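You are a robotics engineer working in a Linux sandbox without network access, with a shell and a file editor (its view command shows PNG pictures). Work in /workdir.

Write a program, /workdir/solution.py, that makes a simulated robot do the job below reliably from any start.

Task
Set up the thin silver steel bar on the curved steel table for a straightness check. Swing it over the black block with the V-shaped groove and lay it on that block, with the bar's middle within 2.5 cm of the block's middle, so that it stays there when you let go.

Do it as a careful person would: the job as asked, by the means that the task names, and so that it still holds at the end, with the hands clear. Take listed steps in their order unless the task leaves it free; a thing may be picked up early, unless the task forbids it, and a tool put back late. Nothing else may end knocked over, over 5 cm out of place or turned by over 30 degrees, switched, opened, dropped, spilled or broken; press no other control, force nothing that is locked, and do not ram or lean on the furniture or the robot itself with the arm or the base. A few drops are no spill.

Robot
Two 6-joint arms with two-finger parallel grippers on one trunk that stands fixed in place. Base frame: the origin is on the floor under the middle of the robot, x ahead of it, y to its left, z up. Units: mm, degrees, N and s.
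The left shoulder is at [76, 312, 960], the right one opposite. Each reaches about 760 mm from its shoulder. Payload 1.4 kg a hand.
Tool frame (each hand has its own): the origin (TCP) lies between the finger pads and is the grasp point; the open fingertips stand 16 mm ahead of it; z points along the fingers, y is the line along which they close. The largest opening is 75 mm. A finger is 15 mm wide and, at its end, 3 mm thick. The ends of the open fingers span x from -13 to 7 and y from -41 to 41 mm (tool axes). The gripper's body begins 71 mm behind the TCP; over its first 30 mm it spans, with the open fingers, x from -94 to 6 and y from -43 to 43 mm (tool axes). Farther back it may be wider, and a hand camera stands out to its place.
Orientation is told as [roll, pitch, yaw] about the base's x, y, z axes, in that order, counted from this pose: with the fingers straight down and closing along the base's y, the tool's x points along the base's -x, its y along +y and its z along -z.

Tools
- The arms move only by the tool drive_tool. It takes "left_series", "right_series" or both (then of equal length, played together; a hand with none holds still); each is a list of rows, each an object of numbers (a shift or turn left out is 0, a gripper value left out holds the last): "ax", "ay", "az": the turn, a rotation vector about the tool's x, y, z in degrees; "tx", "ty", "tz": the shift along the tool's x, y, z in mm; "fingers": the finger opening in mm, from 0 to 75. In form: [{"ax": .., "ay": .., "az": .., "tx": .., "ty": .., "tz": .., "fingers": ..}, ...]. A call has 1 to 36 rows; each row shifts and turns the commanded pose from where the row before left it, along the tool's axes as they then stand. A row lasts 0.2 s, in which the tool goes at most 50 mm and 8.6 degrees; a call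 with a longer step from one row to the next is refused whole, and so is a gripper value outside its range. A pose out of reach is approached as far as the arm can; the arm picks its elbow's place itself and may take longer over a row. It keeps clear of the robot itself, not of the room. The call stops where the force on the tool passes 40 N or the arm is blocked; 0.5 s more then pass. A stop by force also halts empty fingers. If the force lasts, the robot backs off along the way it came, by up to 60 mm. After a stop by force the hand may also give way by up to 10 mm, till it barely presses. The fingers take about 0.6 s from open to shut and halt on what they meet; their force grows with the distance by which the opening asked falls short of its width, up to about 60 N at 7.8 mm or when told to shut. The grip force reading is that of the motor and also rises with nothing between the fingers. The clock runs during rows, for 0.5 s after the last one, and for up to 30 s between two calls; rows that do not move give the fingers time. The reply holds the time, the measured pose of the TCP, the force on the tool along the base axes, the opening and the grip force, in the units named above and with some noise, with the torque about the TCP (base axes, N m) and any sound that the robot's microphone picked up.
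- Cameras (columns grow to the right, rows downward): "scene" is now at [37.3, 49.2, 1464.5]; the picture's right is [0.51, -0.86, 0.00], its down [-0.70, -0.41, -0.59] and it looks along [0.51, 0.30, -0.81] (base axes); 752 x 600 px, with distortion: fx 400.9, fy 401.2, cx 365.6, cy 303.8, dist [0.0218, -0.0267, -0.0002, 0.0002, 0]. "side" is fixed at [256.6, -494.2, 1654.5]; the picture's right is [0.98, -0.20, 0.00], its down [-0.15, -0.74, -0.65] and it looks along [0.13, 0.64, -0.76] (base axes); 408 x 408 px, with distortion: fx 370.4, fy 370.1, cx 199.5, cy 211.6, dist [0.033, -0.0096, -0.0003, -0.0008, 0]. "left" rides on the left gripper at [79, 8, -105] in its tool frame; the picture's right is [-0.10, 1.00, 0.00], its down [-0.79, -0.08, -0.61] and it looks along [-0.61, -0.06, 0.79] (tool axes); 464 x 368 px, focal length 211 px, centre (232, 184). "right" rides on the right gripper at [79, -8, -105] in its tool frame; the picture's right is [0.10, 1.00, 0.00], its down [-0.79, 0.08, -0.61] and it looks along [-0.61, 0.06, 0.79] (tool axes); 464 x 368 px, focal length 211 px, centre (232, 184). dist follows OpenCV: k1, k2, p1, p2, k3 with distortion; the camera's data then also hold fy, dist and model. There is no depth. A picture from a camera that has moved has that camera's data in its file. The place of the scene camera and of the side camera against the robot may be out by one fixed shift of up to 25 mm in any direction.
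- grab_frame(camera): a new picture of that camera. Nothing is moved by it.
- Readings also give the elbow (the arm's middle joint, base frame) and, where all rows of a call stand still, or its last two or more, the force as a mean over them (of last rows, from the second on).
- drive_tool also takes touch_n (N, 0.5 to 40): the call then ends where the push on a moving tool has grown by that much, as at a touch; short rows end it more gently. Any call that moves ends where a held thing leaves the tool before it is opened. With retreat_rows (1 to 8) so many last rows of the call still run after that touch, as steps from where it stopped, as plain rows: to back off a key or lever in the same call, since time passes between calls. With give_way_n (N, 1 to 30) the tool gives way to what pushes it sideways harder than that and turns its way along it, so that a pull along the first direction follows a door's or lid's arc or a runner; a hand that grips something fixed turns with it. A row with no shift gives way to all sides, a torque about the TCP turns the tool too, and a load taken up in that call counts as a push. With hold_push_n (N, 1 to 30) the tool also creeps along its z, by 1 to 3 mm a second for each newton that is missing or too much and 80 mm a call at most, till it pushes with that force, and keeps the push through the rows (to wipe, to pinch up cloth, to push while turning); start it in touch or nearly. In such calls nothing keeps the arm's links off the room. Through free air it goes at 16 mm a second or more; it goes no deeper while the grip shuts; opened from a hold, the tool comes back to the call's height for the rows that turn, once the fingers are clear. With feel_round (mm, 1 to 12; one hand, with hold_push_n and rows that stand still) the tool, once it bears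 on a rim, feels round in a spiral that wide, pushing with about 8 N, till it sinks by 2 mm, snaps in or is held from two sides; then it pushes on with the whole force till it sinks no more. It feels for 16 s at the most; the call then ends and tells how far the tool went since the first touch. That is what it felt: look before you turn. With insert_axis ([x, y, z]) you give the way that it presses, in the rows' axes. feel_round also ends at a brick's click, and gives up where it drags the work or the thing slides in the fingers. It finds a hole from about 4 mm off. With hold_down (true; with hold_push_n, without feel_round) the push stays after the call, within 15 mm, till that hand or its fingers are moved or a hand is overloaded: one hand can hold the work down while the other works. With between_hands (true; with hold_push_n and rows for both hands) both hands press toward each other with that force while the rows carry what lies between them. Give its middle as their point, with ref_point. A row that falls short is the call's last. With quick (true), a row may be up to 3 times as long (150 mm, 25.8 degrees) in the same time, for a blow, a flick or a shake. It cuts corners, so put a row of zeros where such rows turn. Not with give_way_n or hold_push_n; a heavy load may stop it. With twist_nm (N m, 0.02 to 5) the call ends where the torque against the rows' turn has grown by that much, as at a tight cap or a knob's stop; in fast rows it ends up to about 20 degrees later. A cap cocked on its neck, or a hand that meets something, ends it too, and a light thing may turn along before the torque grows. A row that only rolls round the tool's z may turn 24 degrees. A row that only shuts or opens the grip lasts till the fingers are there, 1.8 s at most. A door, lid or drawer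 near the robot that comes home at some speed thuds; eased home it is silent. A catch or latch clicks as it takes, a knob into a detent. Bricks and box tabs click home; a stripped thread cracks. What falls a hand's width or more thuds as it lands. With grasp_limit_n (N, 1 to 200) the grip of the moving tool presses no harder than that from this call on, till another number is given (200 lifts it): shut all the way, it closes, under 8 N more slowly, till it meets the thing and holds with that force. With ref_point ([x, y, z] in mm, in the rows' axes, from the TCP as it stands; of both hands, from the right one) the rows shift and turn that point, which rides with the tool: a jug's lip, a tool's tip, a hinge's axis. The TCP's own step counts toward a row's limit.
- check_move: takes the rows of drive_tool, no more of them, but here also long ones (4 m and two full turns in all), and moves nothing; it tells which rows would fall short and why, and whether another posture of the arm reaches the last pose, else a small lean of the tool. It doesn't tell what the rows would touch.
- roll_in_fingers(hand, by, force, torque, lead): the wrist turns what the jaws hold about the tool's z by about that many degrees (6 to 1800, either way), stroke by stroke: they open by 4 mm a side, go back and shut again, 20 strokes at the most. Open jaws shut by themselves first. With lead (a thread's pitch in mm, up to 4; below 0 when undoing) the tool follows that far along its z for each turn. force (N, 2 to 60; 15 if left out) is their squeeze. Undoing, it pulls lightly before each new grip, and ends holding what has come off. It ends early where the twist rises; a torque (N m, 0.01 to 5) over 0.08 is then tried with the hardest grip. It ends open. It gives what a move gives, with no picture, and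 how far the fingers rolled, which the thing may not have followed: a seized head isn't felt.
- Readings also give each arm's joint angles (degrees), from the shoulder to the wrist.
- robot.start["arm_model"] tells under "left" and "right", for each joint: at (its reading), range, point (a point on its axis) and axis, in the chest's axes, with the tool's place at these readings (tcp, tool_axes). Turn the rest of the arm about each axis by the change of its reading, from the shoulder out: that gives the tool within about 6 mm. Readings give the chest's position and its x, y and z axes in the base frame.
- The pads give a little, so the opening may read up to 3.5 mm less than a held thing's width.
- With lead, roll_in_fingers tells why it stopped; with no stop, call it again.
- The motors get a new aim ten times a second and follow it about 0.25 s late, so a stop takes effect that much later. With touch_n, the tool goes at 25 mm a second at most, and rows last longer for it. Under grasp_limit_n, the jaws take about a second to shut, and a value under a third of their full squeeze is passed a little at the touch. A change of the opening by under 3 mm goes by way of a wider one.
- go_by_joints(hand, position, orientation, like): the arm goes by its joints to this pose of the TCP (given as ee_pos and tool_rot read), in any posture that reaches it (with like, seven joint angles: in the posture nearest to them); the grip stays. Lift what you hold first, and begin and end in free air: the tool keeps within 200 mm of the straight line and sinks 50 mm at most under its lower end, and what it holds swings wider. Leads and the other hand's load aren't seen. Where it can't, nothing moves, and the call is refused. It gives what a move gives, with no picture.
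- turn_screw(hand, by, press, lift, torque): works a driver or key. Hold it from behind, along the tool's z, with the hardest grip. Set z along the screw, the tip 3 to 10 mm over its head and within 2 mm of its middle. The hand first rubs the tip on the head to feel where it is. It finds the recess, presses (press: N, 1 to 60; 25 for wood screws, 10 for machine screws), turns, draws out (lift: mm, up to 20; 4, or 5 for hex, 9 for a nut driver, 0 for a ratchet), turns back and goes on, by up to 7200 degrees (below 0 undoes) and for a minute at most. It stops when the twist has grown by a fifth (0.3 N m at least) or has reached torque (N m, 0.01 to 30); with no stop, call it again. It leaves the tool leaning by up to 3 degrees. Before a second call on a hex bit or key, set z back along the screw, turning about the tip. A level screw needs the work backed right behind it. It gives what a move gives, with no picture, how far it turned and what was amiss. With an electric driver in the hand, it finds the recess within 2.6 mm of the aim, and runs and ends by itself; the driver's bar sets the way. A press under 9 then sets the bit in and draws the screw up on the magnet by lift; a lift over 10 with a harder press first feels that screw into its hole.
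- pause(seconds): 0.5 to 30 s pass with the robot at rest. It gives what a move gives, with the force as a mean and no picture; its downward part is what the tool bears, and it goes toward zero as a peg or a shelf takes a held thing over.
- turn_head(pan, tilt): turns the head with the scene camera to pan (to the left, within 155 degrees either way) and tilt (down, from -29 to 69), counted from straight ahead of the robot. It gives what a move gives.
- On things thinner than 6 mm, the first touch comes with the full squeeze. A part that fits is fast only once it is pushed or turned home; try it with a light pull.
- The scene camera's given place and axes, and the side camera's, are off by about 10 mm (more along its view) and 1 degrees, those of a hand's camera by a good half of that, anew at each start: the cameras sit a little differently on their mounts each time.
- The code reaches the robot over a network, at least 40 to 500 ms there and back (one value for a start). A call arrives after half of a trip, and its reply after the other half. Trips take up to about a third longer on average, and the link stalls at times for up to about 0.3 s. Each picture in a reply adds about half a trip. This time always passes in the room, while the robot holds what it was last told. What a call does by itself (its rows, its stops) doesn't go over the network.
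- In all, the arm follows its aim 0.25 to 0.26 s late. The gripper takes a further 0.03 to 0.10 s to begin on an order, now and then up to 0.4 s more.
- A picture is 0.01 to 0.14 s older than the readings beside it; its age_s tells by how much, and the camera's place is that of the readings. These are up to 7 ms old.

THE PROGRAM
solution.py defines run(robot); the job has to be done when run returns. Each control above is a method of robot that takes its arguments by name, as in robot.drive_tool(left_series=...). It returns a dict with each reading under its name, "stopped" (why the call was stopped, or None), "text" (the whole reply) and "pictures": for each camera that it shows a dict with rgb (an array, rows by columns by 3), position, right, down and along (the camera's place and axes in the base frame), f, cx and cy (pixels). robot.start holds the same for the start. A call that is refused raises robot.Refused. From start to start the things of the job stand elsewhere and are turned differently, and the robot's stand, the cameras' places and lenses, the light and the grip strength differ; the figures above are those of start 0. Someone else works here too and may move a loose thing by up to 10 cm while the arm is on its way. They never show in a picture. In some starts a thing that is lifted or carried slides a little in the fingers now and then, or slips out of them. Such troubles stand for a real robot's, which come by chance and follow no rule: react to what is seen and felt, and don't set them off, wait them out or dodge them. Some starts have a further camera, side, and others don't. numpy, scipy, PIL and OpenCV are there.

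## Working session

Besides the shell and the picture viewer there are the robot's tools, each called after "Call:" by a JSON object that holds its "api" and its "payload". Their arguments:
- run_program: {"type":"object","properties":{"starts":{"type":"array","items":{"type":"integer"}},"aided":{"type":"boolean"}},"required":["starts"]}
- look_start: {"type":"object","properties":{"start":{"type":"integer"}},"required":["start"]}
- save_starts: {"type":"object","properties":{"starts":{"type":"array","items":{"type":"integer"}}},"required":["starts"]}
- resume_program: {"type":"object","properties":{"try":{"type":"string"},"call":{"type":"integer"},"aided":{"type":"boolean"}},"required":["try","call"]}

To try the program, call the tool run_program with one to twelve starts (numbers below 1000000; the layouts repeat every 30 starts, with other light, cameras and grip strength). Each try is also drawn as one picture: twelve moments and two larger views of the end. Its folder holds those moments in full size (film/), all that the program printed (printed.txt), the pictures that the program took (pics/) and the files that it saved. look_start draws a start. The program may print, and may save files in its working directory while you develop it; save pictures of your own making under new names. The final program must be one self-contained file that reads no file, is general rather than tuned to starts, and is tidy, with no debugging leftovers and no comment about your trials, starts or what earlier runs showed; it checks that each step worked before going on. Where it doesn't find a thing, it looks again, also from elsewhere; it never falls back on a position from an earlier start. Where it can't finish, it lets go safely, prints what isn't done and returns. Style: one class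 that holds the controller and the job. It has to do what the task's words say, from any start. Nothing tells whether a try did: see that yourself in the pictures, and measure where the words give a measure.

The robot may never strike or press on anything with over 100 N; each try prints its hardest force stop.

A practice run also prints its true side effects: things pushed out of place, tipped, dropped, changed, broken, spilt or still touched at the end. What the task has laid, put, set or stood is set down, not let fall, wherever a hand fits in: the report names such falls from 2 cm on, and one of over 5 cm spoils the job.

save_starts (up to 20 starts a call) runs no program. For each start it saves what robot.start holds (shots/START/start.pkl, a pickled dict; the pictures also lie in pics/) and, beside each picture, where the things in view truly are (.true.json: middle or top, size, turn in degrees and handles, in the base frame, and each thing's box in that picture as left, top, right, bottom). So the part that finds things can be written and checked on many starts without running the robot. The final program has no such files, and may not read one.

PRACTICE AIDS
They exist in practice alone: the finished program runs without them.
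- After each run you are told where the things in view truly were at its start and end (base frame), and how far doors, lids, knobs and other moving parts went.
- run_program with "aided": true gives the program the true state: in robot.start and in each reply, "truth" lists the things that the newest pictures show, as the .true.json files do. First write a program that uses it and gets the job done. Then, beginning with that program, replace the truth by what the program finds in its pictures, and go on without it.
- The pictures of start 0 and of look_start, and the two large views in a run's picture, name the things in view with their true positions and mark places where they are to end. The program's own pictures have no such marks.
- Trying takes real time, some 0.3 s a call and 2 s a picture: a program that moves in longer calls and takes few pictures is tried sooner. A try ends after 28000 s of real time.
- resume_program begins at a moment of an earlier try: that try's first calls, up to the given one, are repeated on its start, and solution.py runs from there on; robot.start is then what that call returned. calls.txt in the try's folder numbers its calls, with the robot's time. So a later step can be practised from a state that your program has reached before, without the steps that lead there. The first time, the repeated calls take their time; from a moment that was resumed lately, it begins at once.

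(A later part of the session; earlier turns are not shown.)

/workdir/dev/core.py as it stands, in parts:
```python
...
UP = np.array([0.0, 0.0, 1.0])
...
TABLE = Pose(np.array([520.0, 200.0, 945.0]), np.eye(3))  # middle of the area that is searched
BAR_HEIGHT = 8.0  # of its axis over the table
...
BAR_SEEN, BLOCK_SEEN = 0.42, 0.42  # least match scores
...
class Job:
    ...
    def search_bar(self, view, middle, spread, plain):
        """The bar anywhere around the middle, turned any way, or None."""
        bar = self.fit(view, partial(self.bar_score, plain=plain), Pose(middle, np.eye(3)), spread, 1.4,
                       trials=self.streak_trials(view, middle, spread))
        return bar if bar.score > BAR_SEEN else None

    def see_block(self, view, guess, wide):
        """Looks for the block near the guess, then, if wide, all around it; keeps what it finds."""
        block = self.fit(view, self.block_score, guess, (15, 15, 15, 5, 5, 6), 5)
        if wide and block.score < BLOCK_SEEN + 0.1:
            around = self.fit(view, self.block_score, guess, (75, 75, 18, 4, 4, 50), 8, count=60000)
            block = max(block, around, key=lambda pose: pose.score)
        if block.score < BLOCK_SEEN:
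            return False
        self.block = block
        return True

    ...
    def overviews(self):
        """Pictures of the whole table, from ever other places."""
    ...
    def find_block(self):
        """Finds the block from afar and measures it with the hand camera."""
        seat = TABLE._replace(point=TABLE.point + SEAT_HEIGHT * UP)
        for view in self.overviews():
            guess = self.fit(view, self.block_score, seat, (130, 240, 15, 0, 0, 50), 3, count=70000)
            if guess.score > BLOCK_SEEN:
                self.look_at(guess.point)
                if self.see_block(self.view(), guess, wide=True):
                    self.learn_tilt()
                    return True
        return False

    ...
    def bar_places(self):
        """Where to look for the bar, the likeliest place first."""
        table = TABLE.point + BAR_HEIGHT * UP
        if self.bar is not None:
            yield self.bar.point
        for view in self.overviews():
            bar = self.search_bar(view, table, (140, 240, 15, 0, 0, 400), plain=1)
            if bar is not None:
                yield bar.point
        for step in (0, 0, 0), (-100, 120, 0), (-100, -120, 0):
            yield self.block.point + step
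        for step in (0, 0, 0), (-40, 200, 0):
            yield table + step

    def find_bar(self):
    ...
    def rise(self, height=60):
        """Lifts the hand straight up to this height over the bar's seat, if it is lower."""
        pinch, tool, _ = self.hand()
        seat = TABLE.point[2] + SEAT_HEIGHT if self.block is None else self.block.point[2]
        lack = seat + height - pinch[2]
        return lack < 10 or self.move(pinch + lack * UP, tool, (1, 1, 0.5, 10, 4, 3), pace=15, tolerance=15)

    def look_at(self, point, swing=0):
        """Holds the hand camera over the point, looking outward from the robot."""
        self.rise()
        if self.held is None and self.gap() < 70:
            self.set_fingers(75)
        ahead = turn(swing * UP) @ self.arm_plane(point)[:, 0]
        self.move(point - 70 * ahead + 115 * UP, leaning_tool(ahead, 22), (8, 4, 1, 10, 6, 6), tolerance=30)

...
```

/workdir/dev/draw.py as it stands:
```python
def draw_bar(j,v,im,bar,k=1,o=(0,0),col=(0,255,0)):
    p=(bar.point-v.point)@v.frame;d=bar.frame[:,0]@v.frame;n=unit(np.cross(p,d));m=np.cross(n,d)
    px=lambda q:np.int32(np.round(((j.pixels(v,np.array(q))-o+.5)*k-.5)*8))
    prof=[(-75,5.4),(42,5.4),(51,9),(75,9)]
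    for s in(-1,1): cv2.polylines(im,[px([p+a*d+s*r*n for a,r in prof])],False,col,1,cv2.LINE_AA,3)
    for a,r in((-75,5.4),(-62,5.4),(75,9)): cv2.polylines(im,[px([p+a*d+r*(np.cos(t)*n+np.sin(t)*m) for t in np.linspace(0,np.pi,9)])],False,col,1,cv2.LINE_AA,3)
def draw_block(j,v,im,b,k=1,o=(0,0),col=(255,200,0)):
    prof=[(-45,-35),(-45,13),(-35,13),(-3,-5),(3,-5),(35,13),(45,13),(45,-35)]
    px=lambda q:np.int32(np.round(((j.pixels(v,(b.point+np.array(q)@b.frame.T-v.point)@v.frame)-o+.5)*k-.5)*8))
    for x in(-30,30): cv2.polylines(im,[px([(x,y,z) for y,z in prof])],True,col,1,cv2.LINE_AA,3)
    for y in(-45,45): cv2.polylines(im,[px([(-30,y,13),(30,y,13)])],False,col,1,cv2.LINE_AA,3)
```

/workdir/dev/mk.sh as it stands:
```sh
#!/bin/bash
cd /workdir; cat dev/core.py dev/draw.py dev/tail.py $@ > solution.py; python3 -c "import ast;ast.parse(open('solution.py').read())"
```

View /workdir/runs/006_start30/sheet0.png

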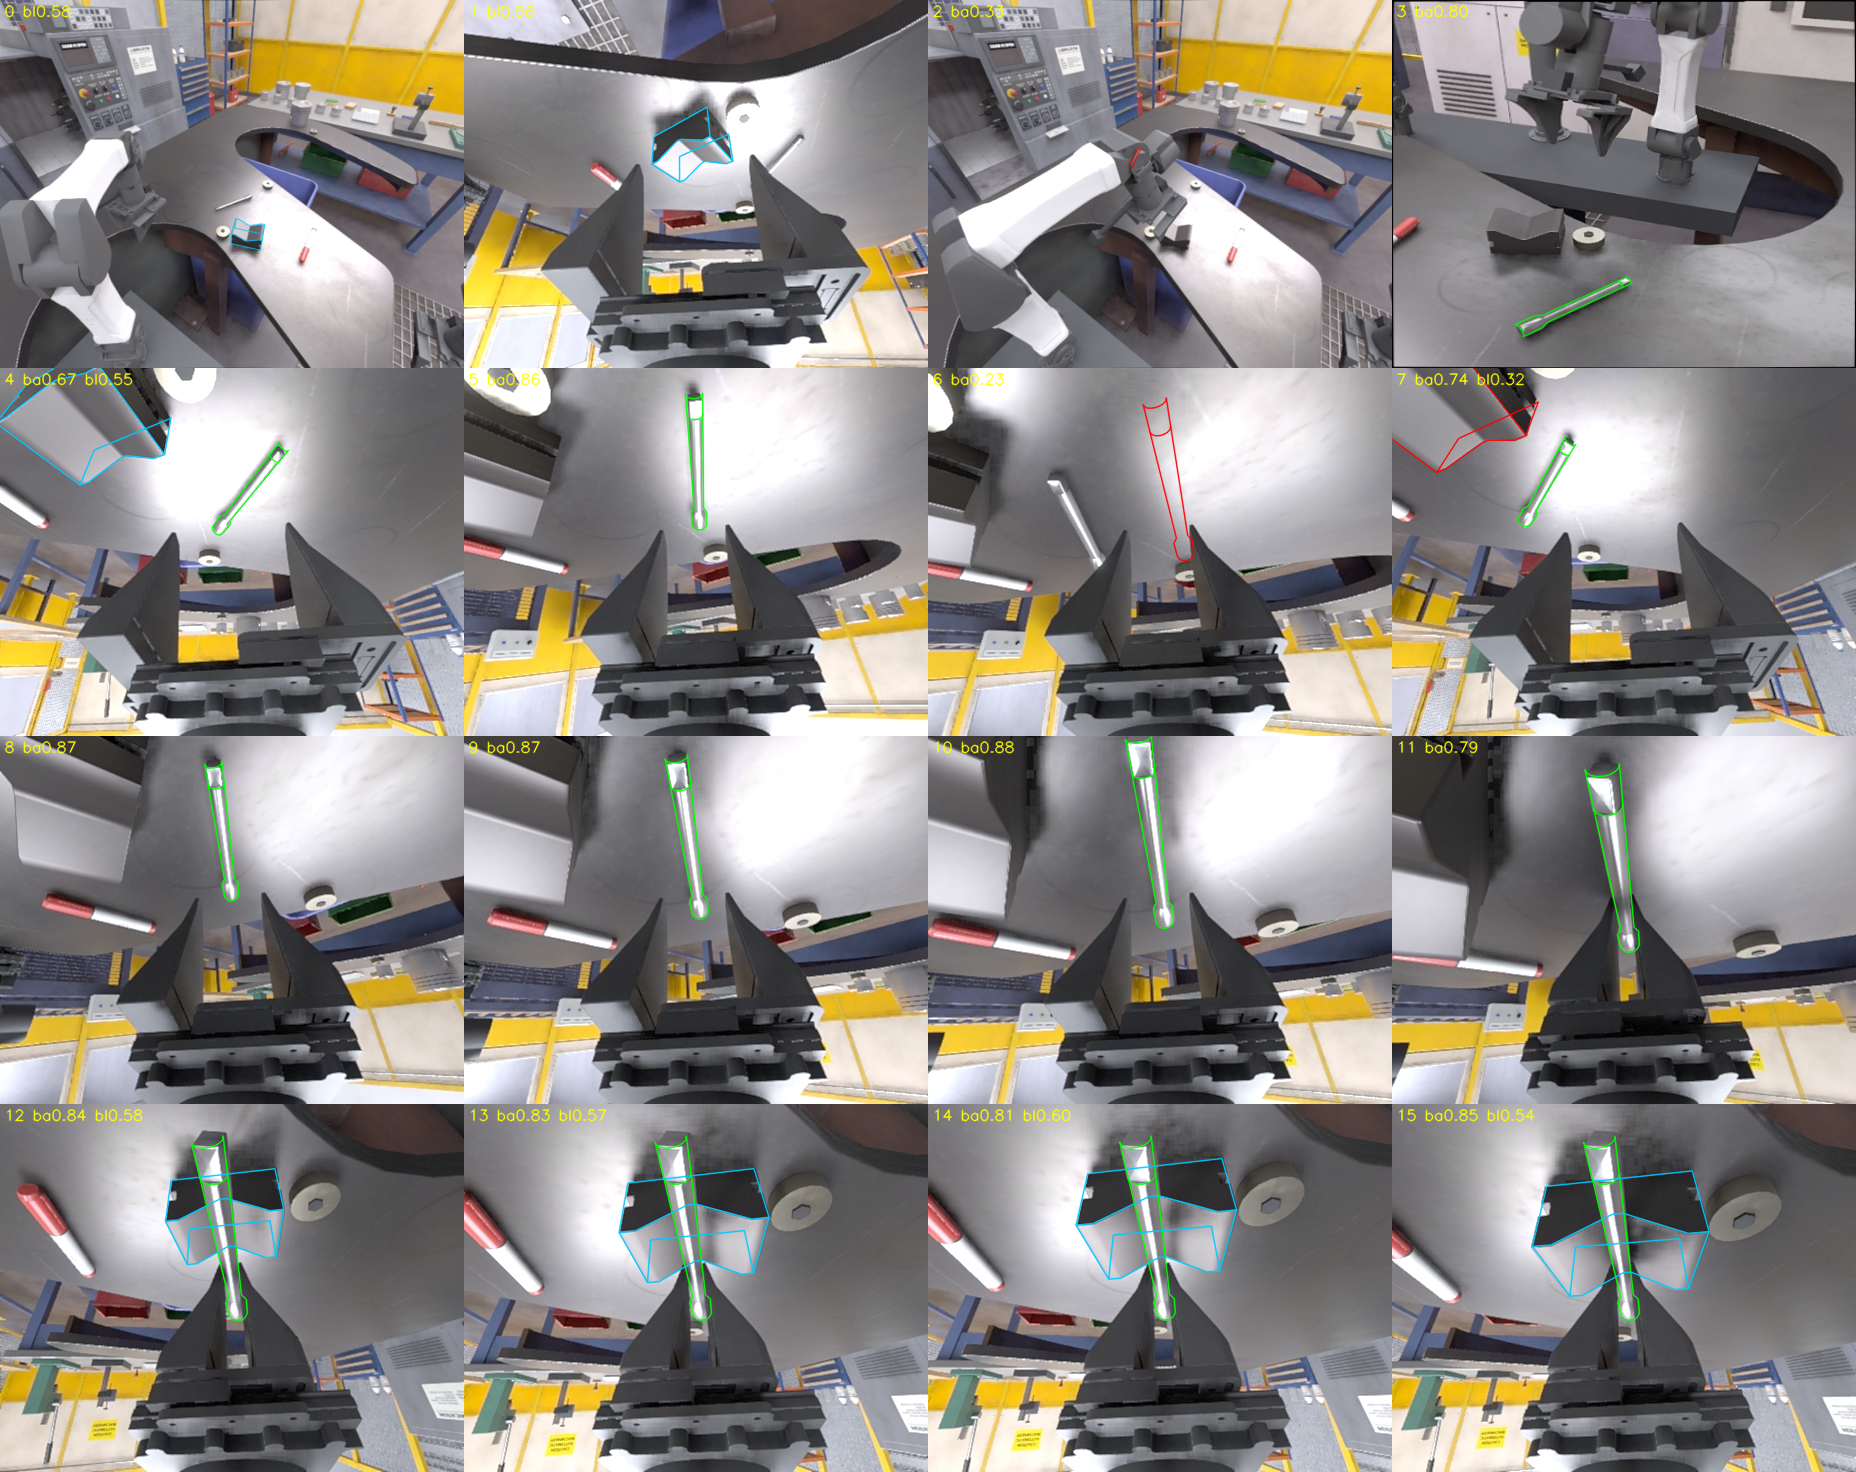

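```bash
cd /workdir && python3 - <<'E'
s=open('dev/core.py').read()
s=s.replace('''            if guess.score > BLOCK_SEEN:
                self.look_at(guess.point)
''','''            if guess.score > BLOCK_SEEN:
                self.bar = self.bar or self.spot_bar(view)
                self.look_at(guess.point)
''')
s=s.replace('''    def see_block(self, view, guess, wide):''','''    def spot_bar(self, view):
        """The bar anywhere on the table, or None."""
        return self.search_bar(view, TABLE.point + BAR_HEIGHT * UP, (140, 240, 15, 0, 0, 400), plain=1)

    def see_block(self, view, guess, wide):''')
s=s.replace('''        table = TABLE.point + BAR_HEIGHT * UP
        if self.bar is not None:
            yield self.bar.point
        for view in self.overviews():
            bar = self.search_bar(view, table, (140, 240, 15, 0, 0, 400), plain=1)
            if bar is not None:
                yield bar.point
''','''        if self.bar is not None:
            yield self.bar.point
        for bar in filter(None, map(self.spot_bar, self.overviews())):
            yield bar.point
''')
s=s.replace("            yield table + step\n","            yield TABLE.point + step\n")
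s=s.replace("return lack < 10 or","return lack < 15 or")
open('dev/core.py','w').write(s)
E
dev/mk.sh
```

```text
(no output)
```

Call:
{"api": "run_program", "payload": {"starts": [32,33,34,35,36,37,38,39,40,41,42,43], "aided": true}}

```text
start 32: the program ran to its end; ended at 82 s after 35 calls; force stops 0; side effects: none; picture: runs/007_start32/film.png
truly, at the start (base frame, mm): extension bar middle [578.0, 291.0, 954.0], turned 150.0 degrees; vee block middle [598.0, 137.0, 969.0], turned 104.0 degrees; marker pen middle [480.0, 12.0, 954.0], turned -180.0 degrees
truly, at the end (base frame, mm): extension bar middle [600.0, 137.0, 983.0], turned -168.0 degrees; vee block middle [598.0, 137.0, 969.0], turned 104.0 degrees; marker pen middle [480.0, 12.0, 954.0], turned -180.0 degrees
The bar lies on the block.

start 33: the program ran to its end; ended at 102 s after 47 calls; force stops 0; side effects: none; picture: runs/007_start33/film.png
truly, at the start (base frame, mm): extension bar middle [611.0, 315.0, 954.0], turned 150.0 degrees; vee block middle [470.0, 116.0, 969.0], turned -169.0 degrees; marker pen middle [530.0, -136.0, 954.0], turned -180.0 degrees
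truly, at the end (base frame, mm): extension bar middle [470.0, 115.0, 983.0], turned 100.0 degrees; vee block middle [470.0, 116.0, 969.0], turned -169.0 degrees; marker pen middle [530.0, -136.0, 954.0], turned -180.0 degrees
The bar lies on the block.

start 34: the program ran to its end; ended at 78 s after 34 calls; force stops 0; side effects: none; picture: runs/007_start34/film.png
truly, at the start (base frame, mm): extension bar middle [528.0, 184.0, 954.0], turned 150.0 degrees; vee block middle [535.0, 66.0, 969.0], turned 116.0 degrees; marker pen middle [480.0, -155.0, 954.0], turned -180.0 degrees
truly, at the end (base frame, mm): extension bar middle [532.0, 64.0, 983.0], turned -154.0 degrees; vee block middle [535.0, 66.0, 969.0], turned 116.0 degrees; marker pen middle [480.0, -155.0, 954.0], turned -180.0 degrees
The bar lies on the block.

start 35: the program ran to its end; ended at 139 s after 65 calls; force stops 0; side effects: none; picture: runs/007_start35/film.png
truly, at the start (base frame, mm): extension bar middle [606.0, 278.0, 954.0], turned 150.0 degrees; vee block middle [615.0, 99.0, 969.0], turned -105.0 degrees; marker pen middle [483.0, -20.0, 954.0], turned -180.0 degrees
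truly, at the end (base frame, mm): extension bar middle [615.0, 97.0, 982.0], turned 165.0 degrees; vee block middle [615.0, 99.0, 969.0], turned -105.0 degrees; marker pen middle [483.0, -20.0, 954.0], turned -180.0 degrees
The bar lies on the block.

start 36: the program ran to its end; ended at 81 s after 34 calls; force stops 0; side effects: none; picture: runs/007_start36/film.png
truly, at the start (base frame, mm): extension bar middle [568.0, 215.0, 954.0], turned 150.0 degrees; vee block middle [530.0, 94.0, 969.0], turned -94.0 degrees; marker pen middle [480.0, -160.0, 954.0], turned -180.0 degrees
truly, at the end (base frame, mm): extension bar middle [533.0, 94.0, 983.0], turned 174.0 degrees; vee block middle [530.0, 94.0, 969.0], turned -94.0 degrees; marker pen middle [480.0, -160.0, 954.0], turned -180.0 degrees
The bar lies on the block.

start 37: the program ran to its end; ended at 559 s after 272 calls; force stops 0; side effects: none; picture: runs/007_start37/film.png
truly, at the start (base frame, mm): extension bar middle [427.0, 201.0, 954.0], turned 150.0 degrees; vee block middle [584.0, 155.0, 969.0], turned 174.0 degrees; marker pen middle [480.0, -65.0, 954.0], turned -180.0 degrees
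truly, at the end (base frame, mm): extension bar middle [588.0, 170.0, 980.0], turned -96.0 degrees; vee block middle [584.0, 155.0, 969.0], turned 174.0 degrees; marker pen middle [480.0, -65.0, 954.0], turned -180.0 degrees
The bar lies on the block.

start 38: the program ran to its end; ended at 64 s after 30 calls; force stops 0; side effects: none; picture: runs/007_start38/film.png
truly, at the start (base frame, mm): extension bar middle [418.0, 404.0, 954.0], turned 150.0 degrees; vee block middle [529.0, 270.0, 969.0], turned -177.0 degrees; marker pen middle [480.0, 138.0, 954.0], turned -180.0 degrees
truly, at the end (base frame, mm): extension bar middle [530.0, 272.0, 983.0], turned 93.0 degrees; vee block middle [529.0, 270.0, 969.0], turned -177.0 degrees; marker pen middle [480.0, 138.0, 954.0], turned -180.0 degrees
The bar lies on the block.

start 39: the program ran to its end; ended at 554 s after 200 calls; force stops 0; side effects: none; picture: runs/007_start39/film.png
truly, at the start (base frame, mm): extension bar middle [543.0, 336.0, 954.0], turned 150.0 degrees; vee block middle [422.0, 221.0, 969.0], turned 159.0 degrees; marker pen middle [516.0, -20.0, 954.0], turned -180.0 degrees
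truly, at the end (base frame, mm): extension bar middle [426.0, 229.0, 982.0], turned -107.0 degrees; vee block middle [422.0, 221.0, 969.0], turned 159.0 degrees; marker pen middle [516.0, -20.0, 954.0], turned -180.0 degrees
The bar lies on the block.

start 40: the program ran to its end; ended at 67 s after 31 calls; force stops 0; side effects: none; picture: runs/007_start40/film.png
truly, at the start (base frame, mm): extension bar middle [417.0, 355.0, 954.0], turned 150.0 degrees; vee block middle [414.0, 228.0, 969.0], turned -2.0 degrees; marker pen middle [480.0, 97.0, 954.0], turned -180.0 degrees
truly, at the end (base frame, mm): extension bar middle [413.0, 234.0, 983.0], turned 89.0 degrees; vee block middle [414.0, 228.0, 969.0], turned -2.0 degrees; marker pen middle [480.0, 97.0, 954.0], turned -180.0 degrees
The bar lies on the block.

start 41: the program ran to its end; ended at 104 s after 46 calls; force stops 0; side effects: none; picture: runs/007_start41/film.png
truly, at the start (base frame, mm): extension bar middle [565.0, 362.0, 954.0], turned 150.0 degrees; vee block middle [481.0, 182.0, 969.0], turned 72.0 degrees; marker pen middle [480.0, -93.0, 954.0], turned -180.0 degrees
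truly, at the end (base frame, mm): extension bar middle [483.0, 181.0, 983.0], turned 163.0 degrees; vee block middle [481.0, 182.0, 969.0], turned 72.0 degrees; marker pen middle [480.0, -93.0, 954.0], turned -180.0 degrees
The bar lies on the block.

start 42: the program ran to its end; ended at 109 s after 55 calls; force stops 0; side effects: none; picture: runs/007_start42/film.png
truly, at the start (base frame, mm): extension bar middle [548.0, 313.0, 954.0], turned 150.0 degrees; vee block middle [464.0, 195.0, 969.0], turned 72.0 degrees; marker pen middle [480.0, 33.0, 954.0], turned -180.0 degrees
truly, at the end (base frame, mm): extension bar middle [468.0, 194.0, 983.0], turned 163.0 degrees; vee block middle [464.0, 195.0, 969.0], turned 72.0 degrees; marker pen middle [480.0, 33.0, 954.0], turned -180.0 degrees
The bar lies on the block.

start 43: the program ran to its end; ended at 137 s after 69 calls; force stops 0; side effects: none; picture: runs/007_start43/film.png
truly, at the start (base frame, mm): extension bar middle [569.0, 351.0, 954.0], turned 150.0 degrees; vee block middle [504.0, 176.0, 969.0], turned -43.0 degrees; marker pen middle [480.0, 87.0, 954.0], turned -180.0 degrees
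truly, at the end (base frame, mm): extension bar middle [493.0, 166.0, 982.0], turned -135.0 degrees; vee block middle [504.0, 176.0, 969.0], turned -43.0 degrees; marker pen middle [480.0, 87.0, 954.0], turned -180.0 degrees
The bar lies on the block.
```

```bash
cd /workdir; head -150 runs/007_start37/trace.txt | cut -c1-170
```

```text
> work
  > find_block
    VIEW 0 scene call 1 t None | T bar [427 201 954] -30 0 block [584 155 969] 264
      fit block (130, 240, 15, 0, 0, 50) 0.62 [586 172 967] yaw 85 pitch 0 moved [66 -28 -13] 6.0s
      fit bar (140, 240, 15, 0, 0, 400) 0.71 [426 216 945] yaw -27 pitch 0 moved [-94 16 -8] 0.8s
    move [518 188 1082] err [-1 3 3] [-2 -11 0] q [14 32 40 75 90 -0] calls 1 True
      fit finger (8, 5, 8, 0, 0, 0) 0.57 [503 198 1090] yaw 166 pitch -33 moved [11 3 -4] 0.2s
    VIEW 1 left call 3 t None | T bar [427 201 954] -30 0 block [584 155 969] 264
      fit block (15, 15, 15, 5, 5, 6) 0.59 [591 152 977] yaw 83 pitch 1 moved [-19 -7 11] 0.9s
  < find_block True shift [-11 -3 4] tilt [-1.2 0.3 0.0]
  > find_bar
    move [358 232 1066] err [3 -3 -3] [-1 0 -0] q [14 -0 84 74 91 0] calls 1 True
    VIEW 2 left call 5 t None | T bar [427 201 954] -30 0 block [584 155 969] 264
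      fit bar (100, 100, 15, 0, 3, 400) 0.76 [424 202 960] yaw -30 pitch 1 moved [-2 -14 10] 1.0s
      fit block (15, 15, 15, 5, 5, 6) 0.58 [593 149 978] yaw 84 pitch 1 moved [-1 -2 0] 1.0s
  < find_bar True 
  > plan_grasp
  < plan_grasp (1, 25, 6, 42) 
  > pick 1 25 6 42
    move [403 214 1035] err [-4 1 6] [0 -0 0] q [13 4 85 66 84 -16] calls 1 True
    VIEW 3 left call 8 t None | T bar [427 201 954] -30 0 block [584 155 969] 264
      fit bar (16, 9, 9, 0, 3, 4) 0.92 [434 200 949] yaw -30 pitch 4 moved [10 4 -11] 2.6s
    move [426 205 992] err [-0 2 1] [-0 -0 -0] q [14 9 92 55 84 -16] calls 1 True
    VIEW 4 left call 10 t None | T bar [427 201 954] -30 0 block [584 155 969] 264
      fit bar (16, 9, 9, 0, 3, 4) 0.89 [444 191 946] yaw -31 pitch 2 moved [13 -3 -3] 3.6s
    move [449 188 970] err [-2 0 -5] [0 1 -0] q [15 16 89 52 84 -15] calls 1 True
    VIEW 5 left call 12 t None | T bar [427 201 954] -30 0 block [584 155 969] 264
      fit bar (16, 9, 9, 0, 3, 4) 0.80 [454 184 941] yaw -31 pitch 2 moved [13 -1 -5] 0.8s
    move [460 181 963] err [-0 -0 0] [-0 0 -0] q [16 18 87 51 84 -15] calls 1 True
    VIEW 6 left call 14 t None | T bar [427 201 954] -30 0 block [584 155 969] 264
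      fit bar (16, 9, 9, 0, 3, 4) 0.82 [465 178 936] yaw -31 pitch 1 moved [13 -0 -4] 1.1s
    move [470 174 959] err [1 -1 1] [-0 0 0] q [16 21 84 51 85 -14] calls 1 True
    VIEW 7 left call 16 t None | T bar [427 201 954] -30 0 block [584 155 969] 264
      fit bar (16, 9, 9, 0, 3, 4) 0.75 [477 172 929] yaw -30 pitch -0 moved [13 1 -7] 2.2s
    > press 60
    < press True [476 173 956][2 0 6]
  < pick False 
  > find_bar
    move [479 176 1038] err [-3 -1 -10] [0 1 -0] q [16 24 64 67 85 -14] calls 1 True
    move [410 192 1066] err [4 -3 -2] [-1 -0 -0] q [18 13 69 75 91 0] calls 1 True
    VIEW 8 left call 24 t None | T bar [427 201 954] -29 0 block [584 155 969] 264
      fit bar (100, 100, 15, 0, 3, 400) 0.72 [458 190 933] yaw -31 pitch -0 moved [-19 19 -18] 1.9s
      fit block (15, 15, 15, 5, 5, 6) 0.61 [591 149 979] yaw 81 pitch -3 moved [1 2 1] 1.6s
  < find_bar True 
  > plan_grasp
  < plan_grasp (1, 25, 6, 42) 
  > pick 1 25 6 42
    move [437 203 1008] err [-3 -1 2] [0 0 0] q [14 12 83 61 84 -16] calls 1 True
    VIEW 9 left call 27 t None | T bar [427 201 954] -29 0 block [584 155 969] 264
      fit bar (16, 9, 9, 0, 3, 4) 0.81 [456 186 938] yaw -30 pitch 1 moved [1 -5 5] 0.9s
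    move [449 190 980] err [0 2 6] [-0 -1 0] q [15 14 87 54 84 -15] calls 1 True
    VIEW 10 left call 29 t None | T bar [427 201 954] -29 0 block [584 155 969] 264
      fit bar (16, 9, 9, 0, 3, 4) 0.82 [459 182 936] yaw -31 pitch 1 moved [4 -1 -2] 2.4s
    move [465 179 960] err [-4 2 -4] [0 0 -0] q [16 18 87 50 85 -14] calls 1 True
    VIEW 11 left call 31 t None | T bar [427 201 954] -29 0 block [584 155 969] 264
      fit bar (16, 9, 9, 0, 3, 4) 0.82 [463 180 938] yaw -30 pitch 1 moved [4 0 3] 0.8s
    > press 60
    < press True [464 180 956][1 -1 5]
    VIEW 12 left call 34 t None | T bar [432 199 954] -30 5 block [584 155 969] 264
      fit bar (10, 1.2, 2, 0, 3.5, 0.7) 0.67 [454 186 953] yaw -30 pitch -4 moved [-11 -0 -2] 2.3s
    move [465 180 1039] err [-3 1 -13] [0 1 -0] q [16 21 68 67 85 -14] calls 1 True
  < pick True held [12 -0 -3] pitch 30 gap 10.1
  > lay
    > seat_bar
      !! STOP drive_tool stopped in row 12 (left hand): the held thing left the tool; the commanded pose is now the measured one
      move [594 171 1042] err [-63 7 -4] [-5 -8 23] q [8 36 46 76 60 -64] calls 1 False
    < seat_bar False 
    > put_back
    < put_back None 
  < lay False 
  > find_bar
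    move [461 206 1067] err [-1 1 -2] [-1 -2 0] q [14 21 59 75 91 -0] calls 1 True
    VIEW 13 left call 39 t None | T bar [462 177 952] -74 101 block [584 155 969] 264
      fit bar (100, 100, 15, 0, 3, 400) 0.82 [467 176 954] yaw -78 pitch 1 moved [-62 -14 2] 0.9s
      fit block (15, 15, 15, 5, 5, 6) 0.58 [591 150 978] yaw 83 pitch -0 moved [0 -0 -1] 1.7s
      fit bar (45, 45, 12, 0, 12, 400) 0.75 [466 175 955] yaw -78 pitch 1 moved [-124 25 -23] 0.9s
  < find_bar True 
  > plan_grasp
  < plan_grasp (1, 25, 6, 42) 
  > pick 1 25 6 42
    move [462 199 1029] err [-0 -2 2] [1 -7 1] q [11 21 66 75 70 -64] calls 1 True
    VIEW 14 left call 42 t None | T bar [462 177 952] -74 101 block [584 155 969] 264
      fit bar (16, 9, 9, 0, 3, 4) 0.86 [471 162 946] yaw -77 pitch 0 moved [15 1 -8] 0.8s
    move [469 170 988] err [-2 3 3] [-0 -1 -0] q [14 28 65 74 69 -61] calls 1 True
    VIEW 15 left call 44 t None | T bar [462 177 952] -74 101 block [584 155 969] 264
      fit bar (16, 9, 9, 0, 3, 4) 0.87 [470 156 942] yaw -77 pitch 2 moved [5 -3 -4] 0.8s
    move [471 150 966] err [1 -1 5] [-1 -0 0] q [16 30 67 69 69 -58] calls 1 True
    VIEW 16 left call 46 t None | T bar [462 177 952] -74 101 block [584 155 969] 264
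      fit bar (16, 9, 9, 0, 3, 4) 0.80 [473 144 940] yaw -78 pitch 1 moved [12 -0 -2] 0.8s
    move [474 138 962] err [-1 0 -3] [0 1 -0] q [18 32 67 69 70 -57] calls 1 True
    VIEW 17 left call 48 t None | T bar [462 177 952] -74 101 block [584 155 969] 264
      fit bar (16, 9, 9, 0, 3, 4) 0.73 [474 138 937] yaw -78 pitch -0 moved [6 -0 -3] 1.1s
    > press 60
    < press True [475 137 956][4 -0 6]
    VIEW 18 left call 51 t None | T bar [467 174 952] -75 93 block [584 155 969] 264
      fit bar (10, 1.2, 2, 0, 3.5, 0.7) 0.51 [475 149 953] yaw -78 pitch -5 moved [-11 -0 -2] 0.5s
    move [478 137 1038] err [-2 0 -0] [1 -7 0] q [20 27 56 75 74 -57] calls 2 True
  < pick True held [13 -0 -3] pitch 30 gap 10.2
  > lay
    > seat_bar
      move [594 171 1041] err [-4 11 11] [-20 -33 -12] q [1 44 37 76 40 -109] calls 1 True
      > follow_block
        VIEW 19 left call 55 t None | T bar [603 213 1039] -116 127 block [584 155 969] 264
          fit bar (8, 1.2, 2, 0, 3.5, 0.7) 0.75 [595 188 1049] yaw -114 pitch 10 moved [4 0 0] 0.6s
          fit block (15, 15, 15, 5, 5, 6) 0.47 [586 149 978] yaw 83 pitch -0 moved [-2 4 -0] 0.9s
      < follow_block True held [8 0 -1] pitch 31 gap 10.2 err [-35 4 70]
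      move [586 145 1010] err [-2 1 1] [-4 -23 1] q [12 43 42 69 61 -85] calls 1 True
      > follow_block
        VIEW 20 left call 57 t None | T bar [587 184 1001] -97 114 block [584 155 969] 264
          fit bar (8, 1.2, 2, 0, 3.5, 0.7) 0.74 [587 152 1007] yaw -97 pitch 1 moved [1 0 -1] 0.6s
          fit block (15, 15, 15, 5, 5, 6) 0.52 [586 148 982] yaw 83 pitch -0 moved [-1 0 4] 0.9s
      < follow_block True held [8 0 -0] pitch 31 gap 10.2 err [0 0 25]
      > press 50
      < press True [586 145 991][6 -0 4]
      > follow_block
        VIEW 21 left call 60 t None | T bar [588 183 982] -97 115 block [584 155 969] 264
          fit bar (8, 1.2, 2, 0, 3.5, 0.7) 0.76 [588 148 987] yaw -97 pitch 1 moved [3 0 -0] 0.6s
          fit block (15, 15, 15, 5, 5, 6) 0.51 [585 148 981] yaw 81 pitch 1 moved [0 0 -1] 1.3s
      < follow_block True held [5 0 2] pitch 32 gap 10.2 err [4 2 6]
    < seat_bar True 
    move [591 144 1041] err [-2 0 -5] [-0 -2 0] q [12 41 41 67 61 -84] calls 1 True
  < lay True 
  > bar_is_laid
    move [518 168 1071] err [2 -0 -3] [-2 -8 -1] q [17 35 38 76 91 -1] calls 1 True
    VIEW 22 left call 65 t None | T bar [584 183 980] -94 135 block [584 155 969] 264
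      fit block (15, 15, 15, 5, 5, 6) 0.57 [588 151 981] yaw 82 pitch -0 moved [3 -2 -1] 0.9s
      fit bar (25, 1.5, 2, 0, 1.5, 1) 0.66 [591 178 983] yaw 82 pitch -1 moved [27 1 2] 0.4s
      fit bar (25, 1.5, 2, 0, 1.5, 1) 0.78 [591 180 984] yaw -97 pitch 3 moved [-28 -1 3] 0.4s
    move [522 128 1071] err [-7 -0 1] [-12 -10 2] q [20 34 40 75 98 42] calls 1 True
    VIEW 23 left call 67 t None | T bar [584 183 980] -94 135 block [584 155 969] 264
      fit block (15, 15, 15, 5, 5, 6) 0.51 [589 153 980] yaw 83 pitch 1 moved [2 -1 -1] 0.9s
      fit block (75, 75, 18, 4, 4, 50) 0.51 [589 153 980] yaw 83 pitch 1 moved [2 -1 -1] 2.8s
      fit bar (25, 1.5, 2, 0, 1.5, 1) 0.46 [592 180 982] yaw 84 pitch -1 moved [27 -0 2] 0.4s
      fit bar (25, 1.5, 2, 0, 1.5, 1) 0.42 [592 180 982] yaw -95 pitch 1 moved [-27 -0 2] 0.4s
  < bar_is_laid False 
  > find_bar
    move [520 167 1068] err [-3 0 2] [-3 -9 1] q [17 34 41 74 91 1] calls 1 True
    VIEW 24 left call 69 t None | T bar [584 183 980] -94 135 block [584 155 969] 264
      fit bar (100, 100, 15, 0, 3, 400) 0.69 [604 168 974] yaw -88 pitch -1 moved [17 21 21] 1.6s
      fit block (15, 15, 15, 5, 5, 6) 0.58 [589 151 979] yaw 83 pitch -0 moved [-2 -0 -0] 1.1s
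      fit bar (45, 45, 12, 0, 12, 400) 0.81 [588 177 987] yaw -88 pitch -3 moved [-2 26 7] 0.8s
  < find_bar True 
  > bar_is_laid
    move [522 170 1069] err [-4 -0 3] [-2 -9 -0] q [16 34 40 75 92 -0] calls 1 True
    VIEW 25 left call 71 t None | T bar [584 183 980] -94 135 block [584 155 969] 264
      fit block (15, 15, 15, 5, 5, 6) 0.58 [590 153 980] yaw 84 pitch -1 moved [2 -1 0] 1.0s
      fit bar (25, 1.5, 2, 0, 1.5, 1) 0.69 [594 176 982] yaw 84 pitch -3 moved [24 -1 3] 0.4s
      fit bar (25, 1.5, 2, 0, 1.5, 1) 0.80 [593 181 982] yaw -95 pitch 3 moved [-28 -0 3] 0.4s
    move [524 129 1070] err [-7 1 -1] [-12 -10 1] q [20 35 39 76 98 41] calls 1 True
    VIEW 26 left call 73 t None | T bar [584 183 980] -94 135 block [584 155 969] 264
```

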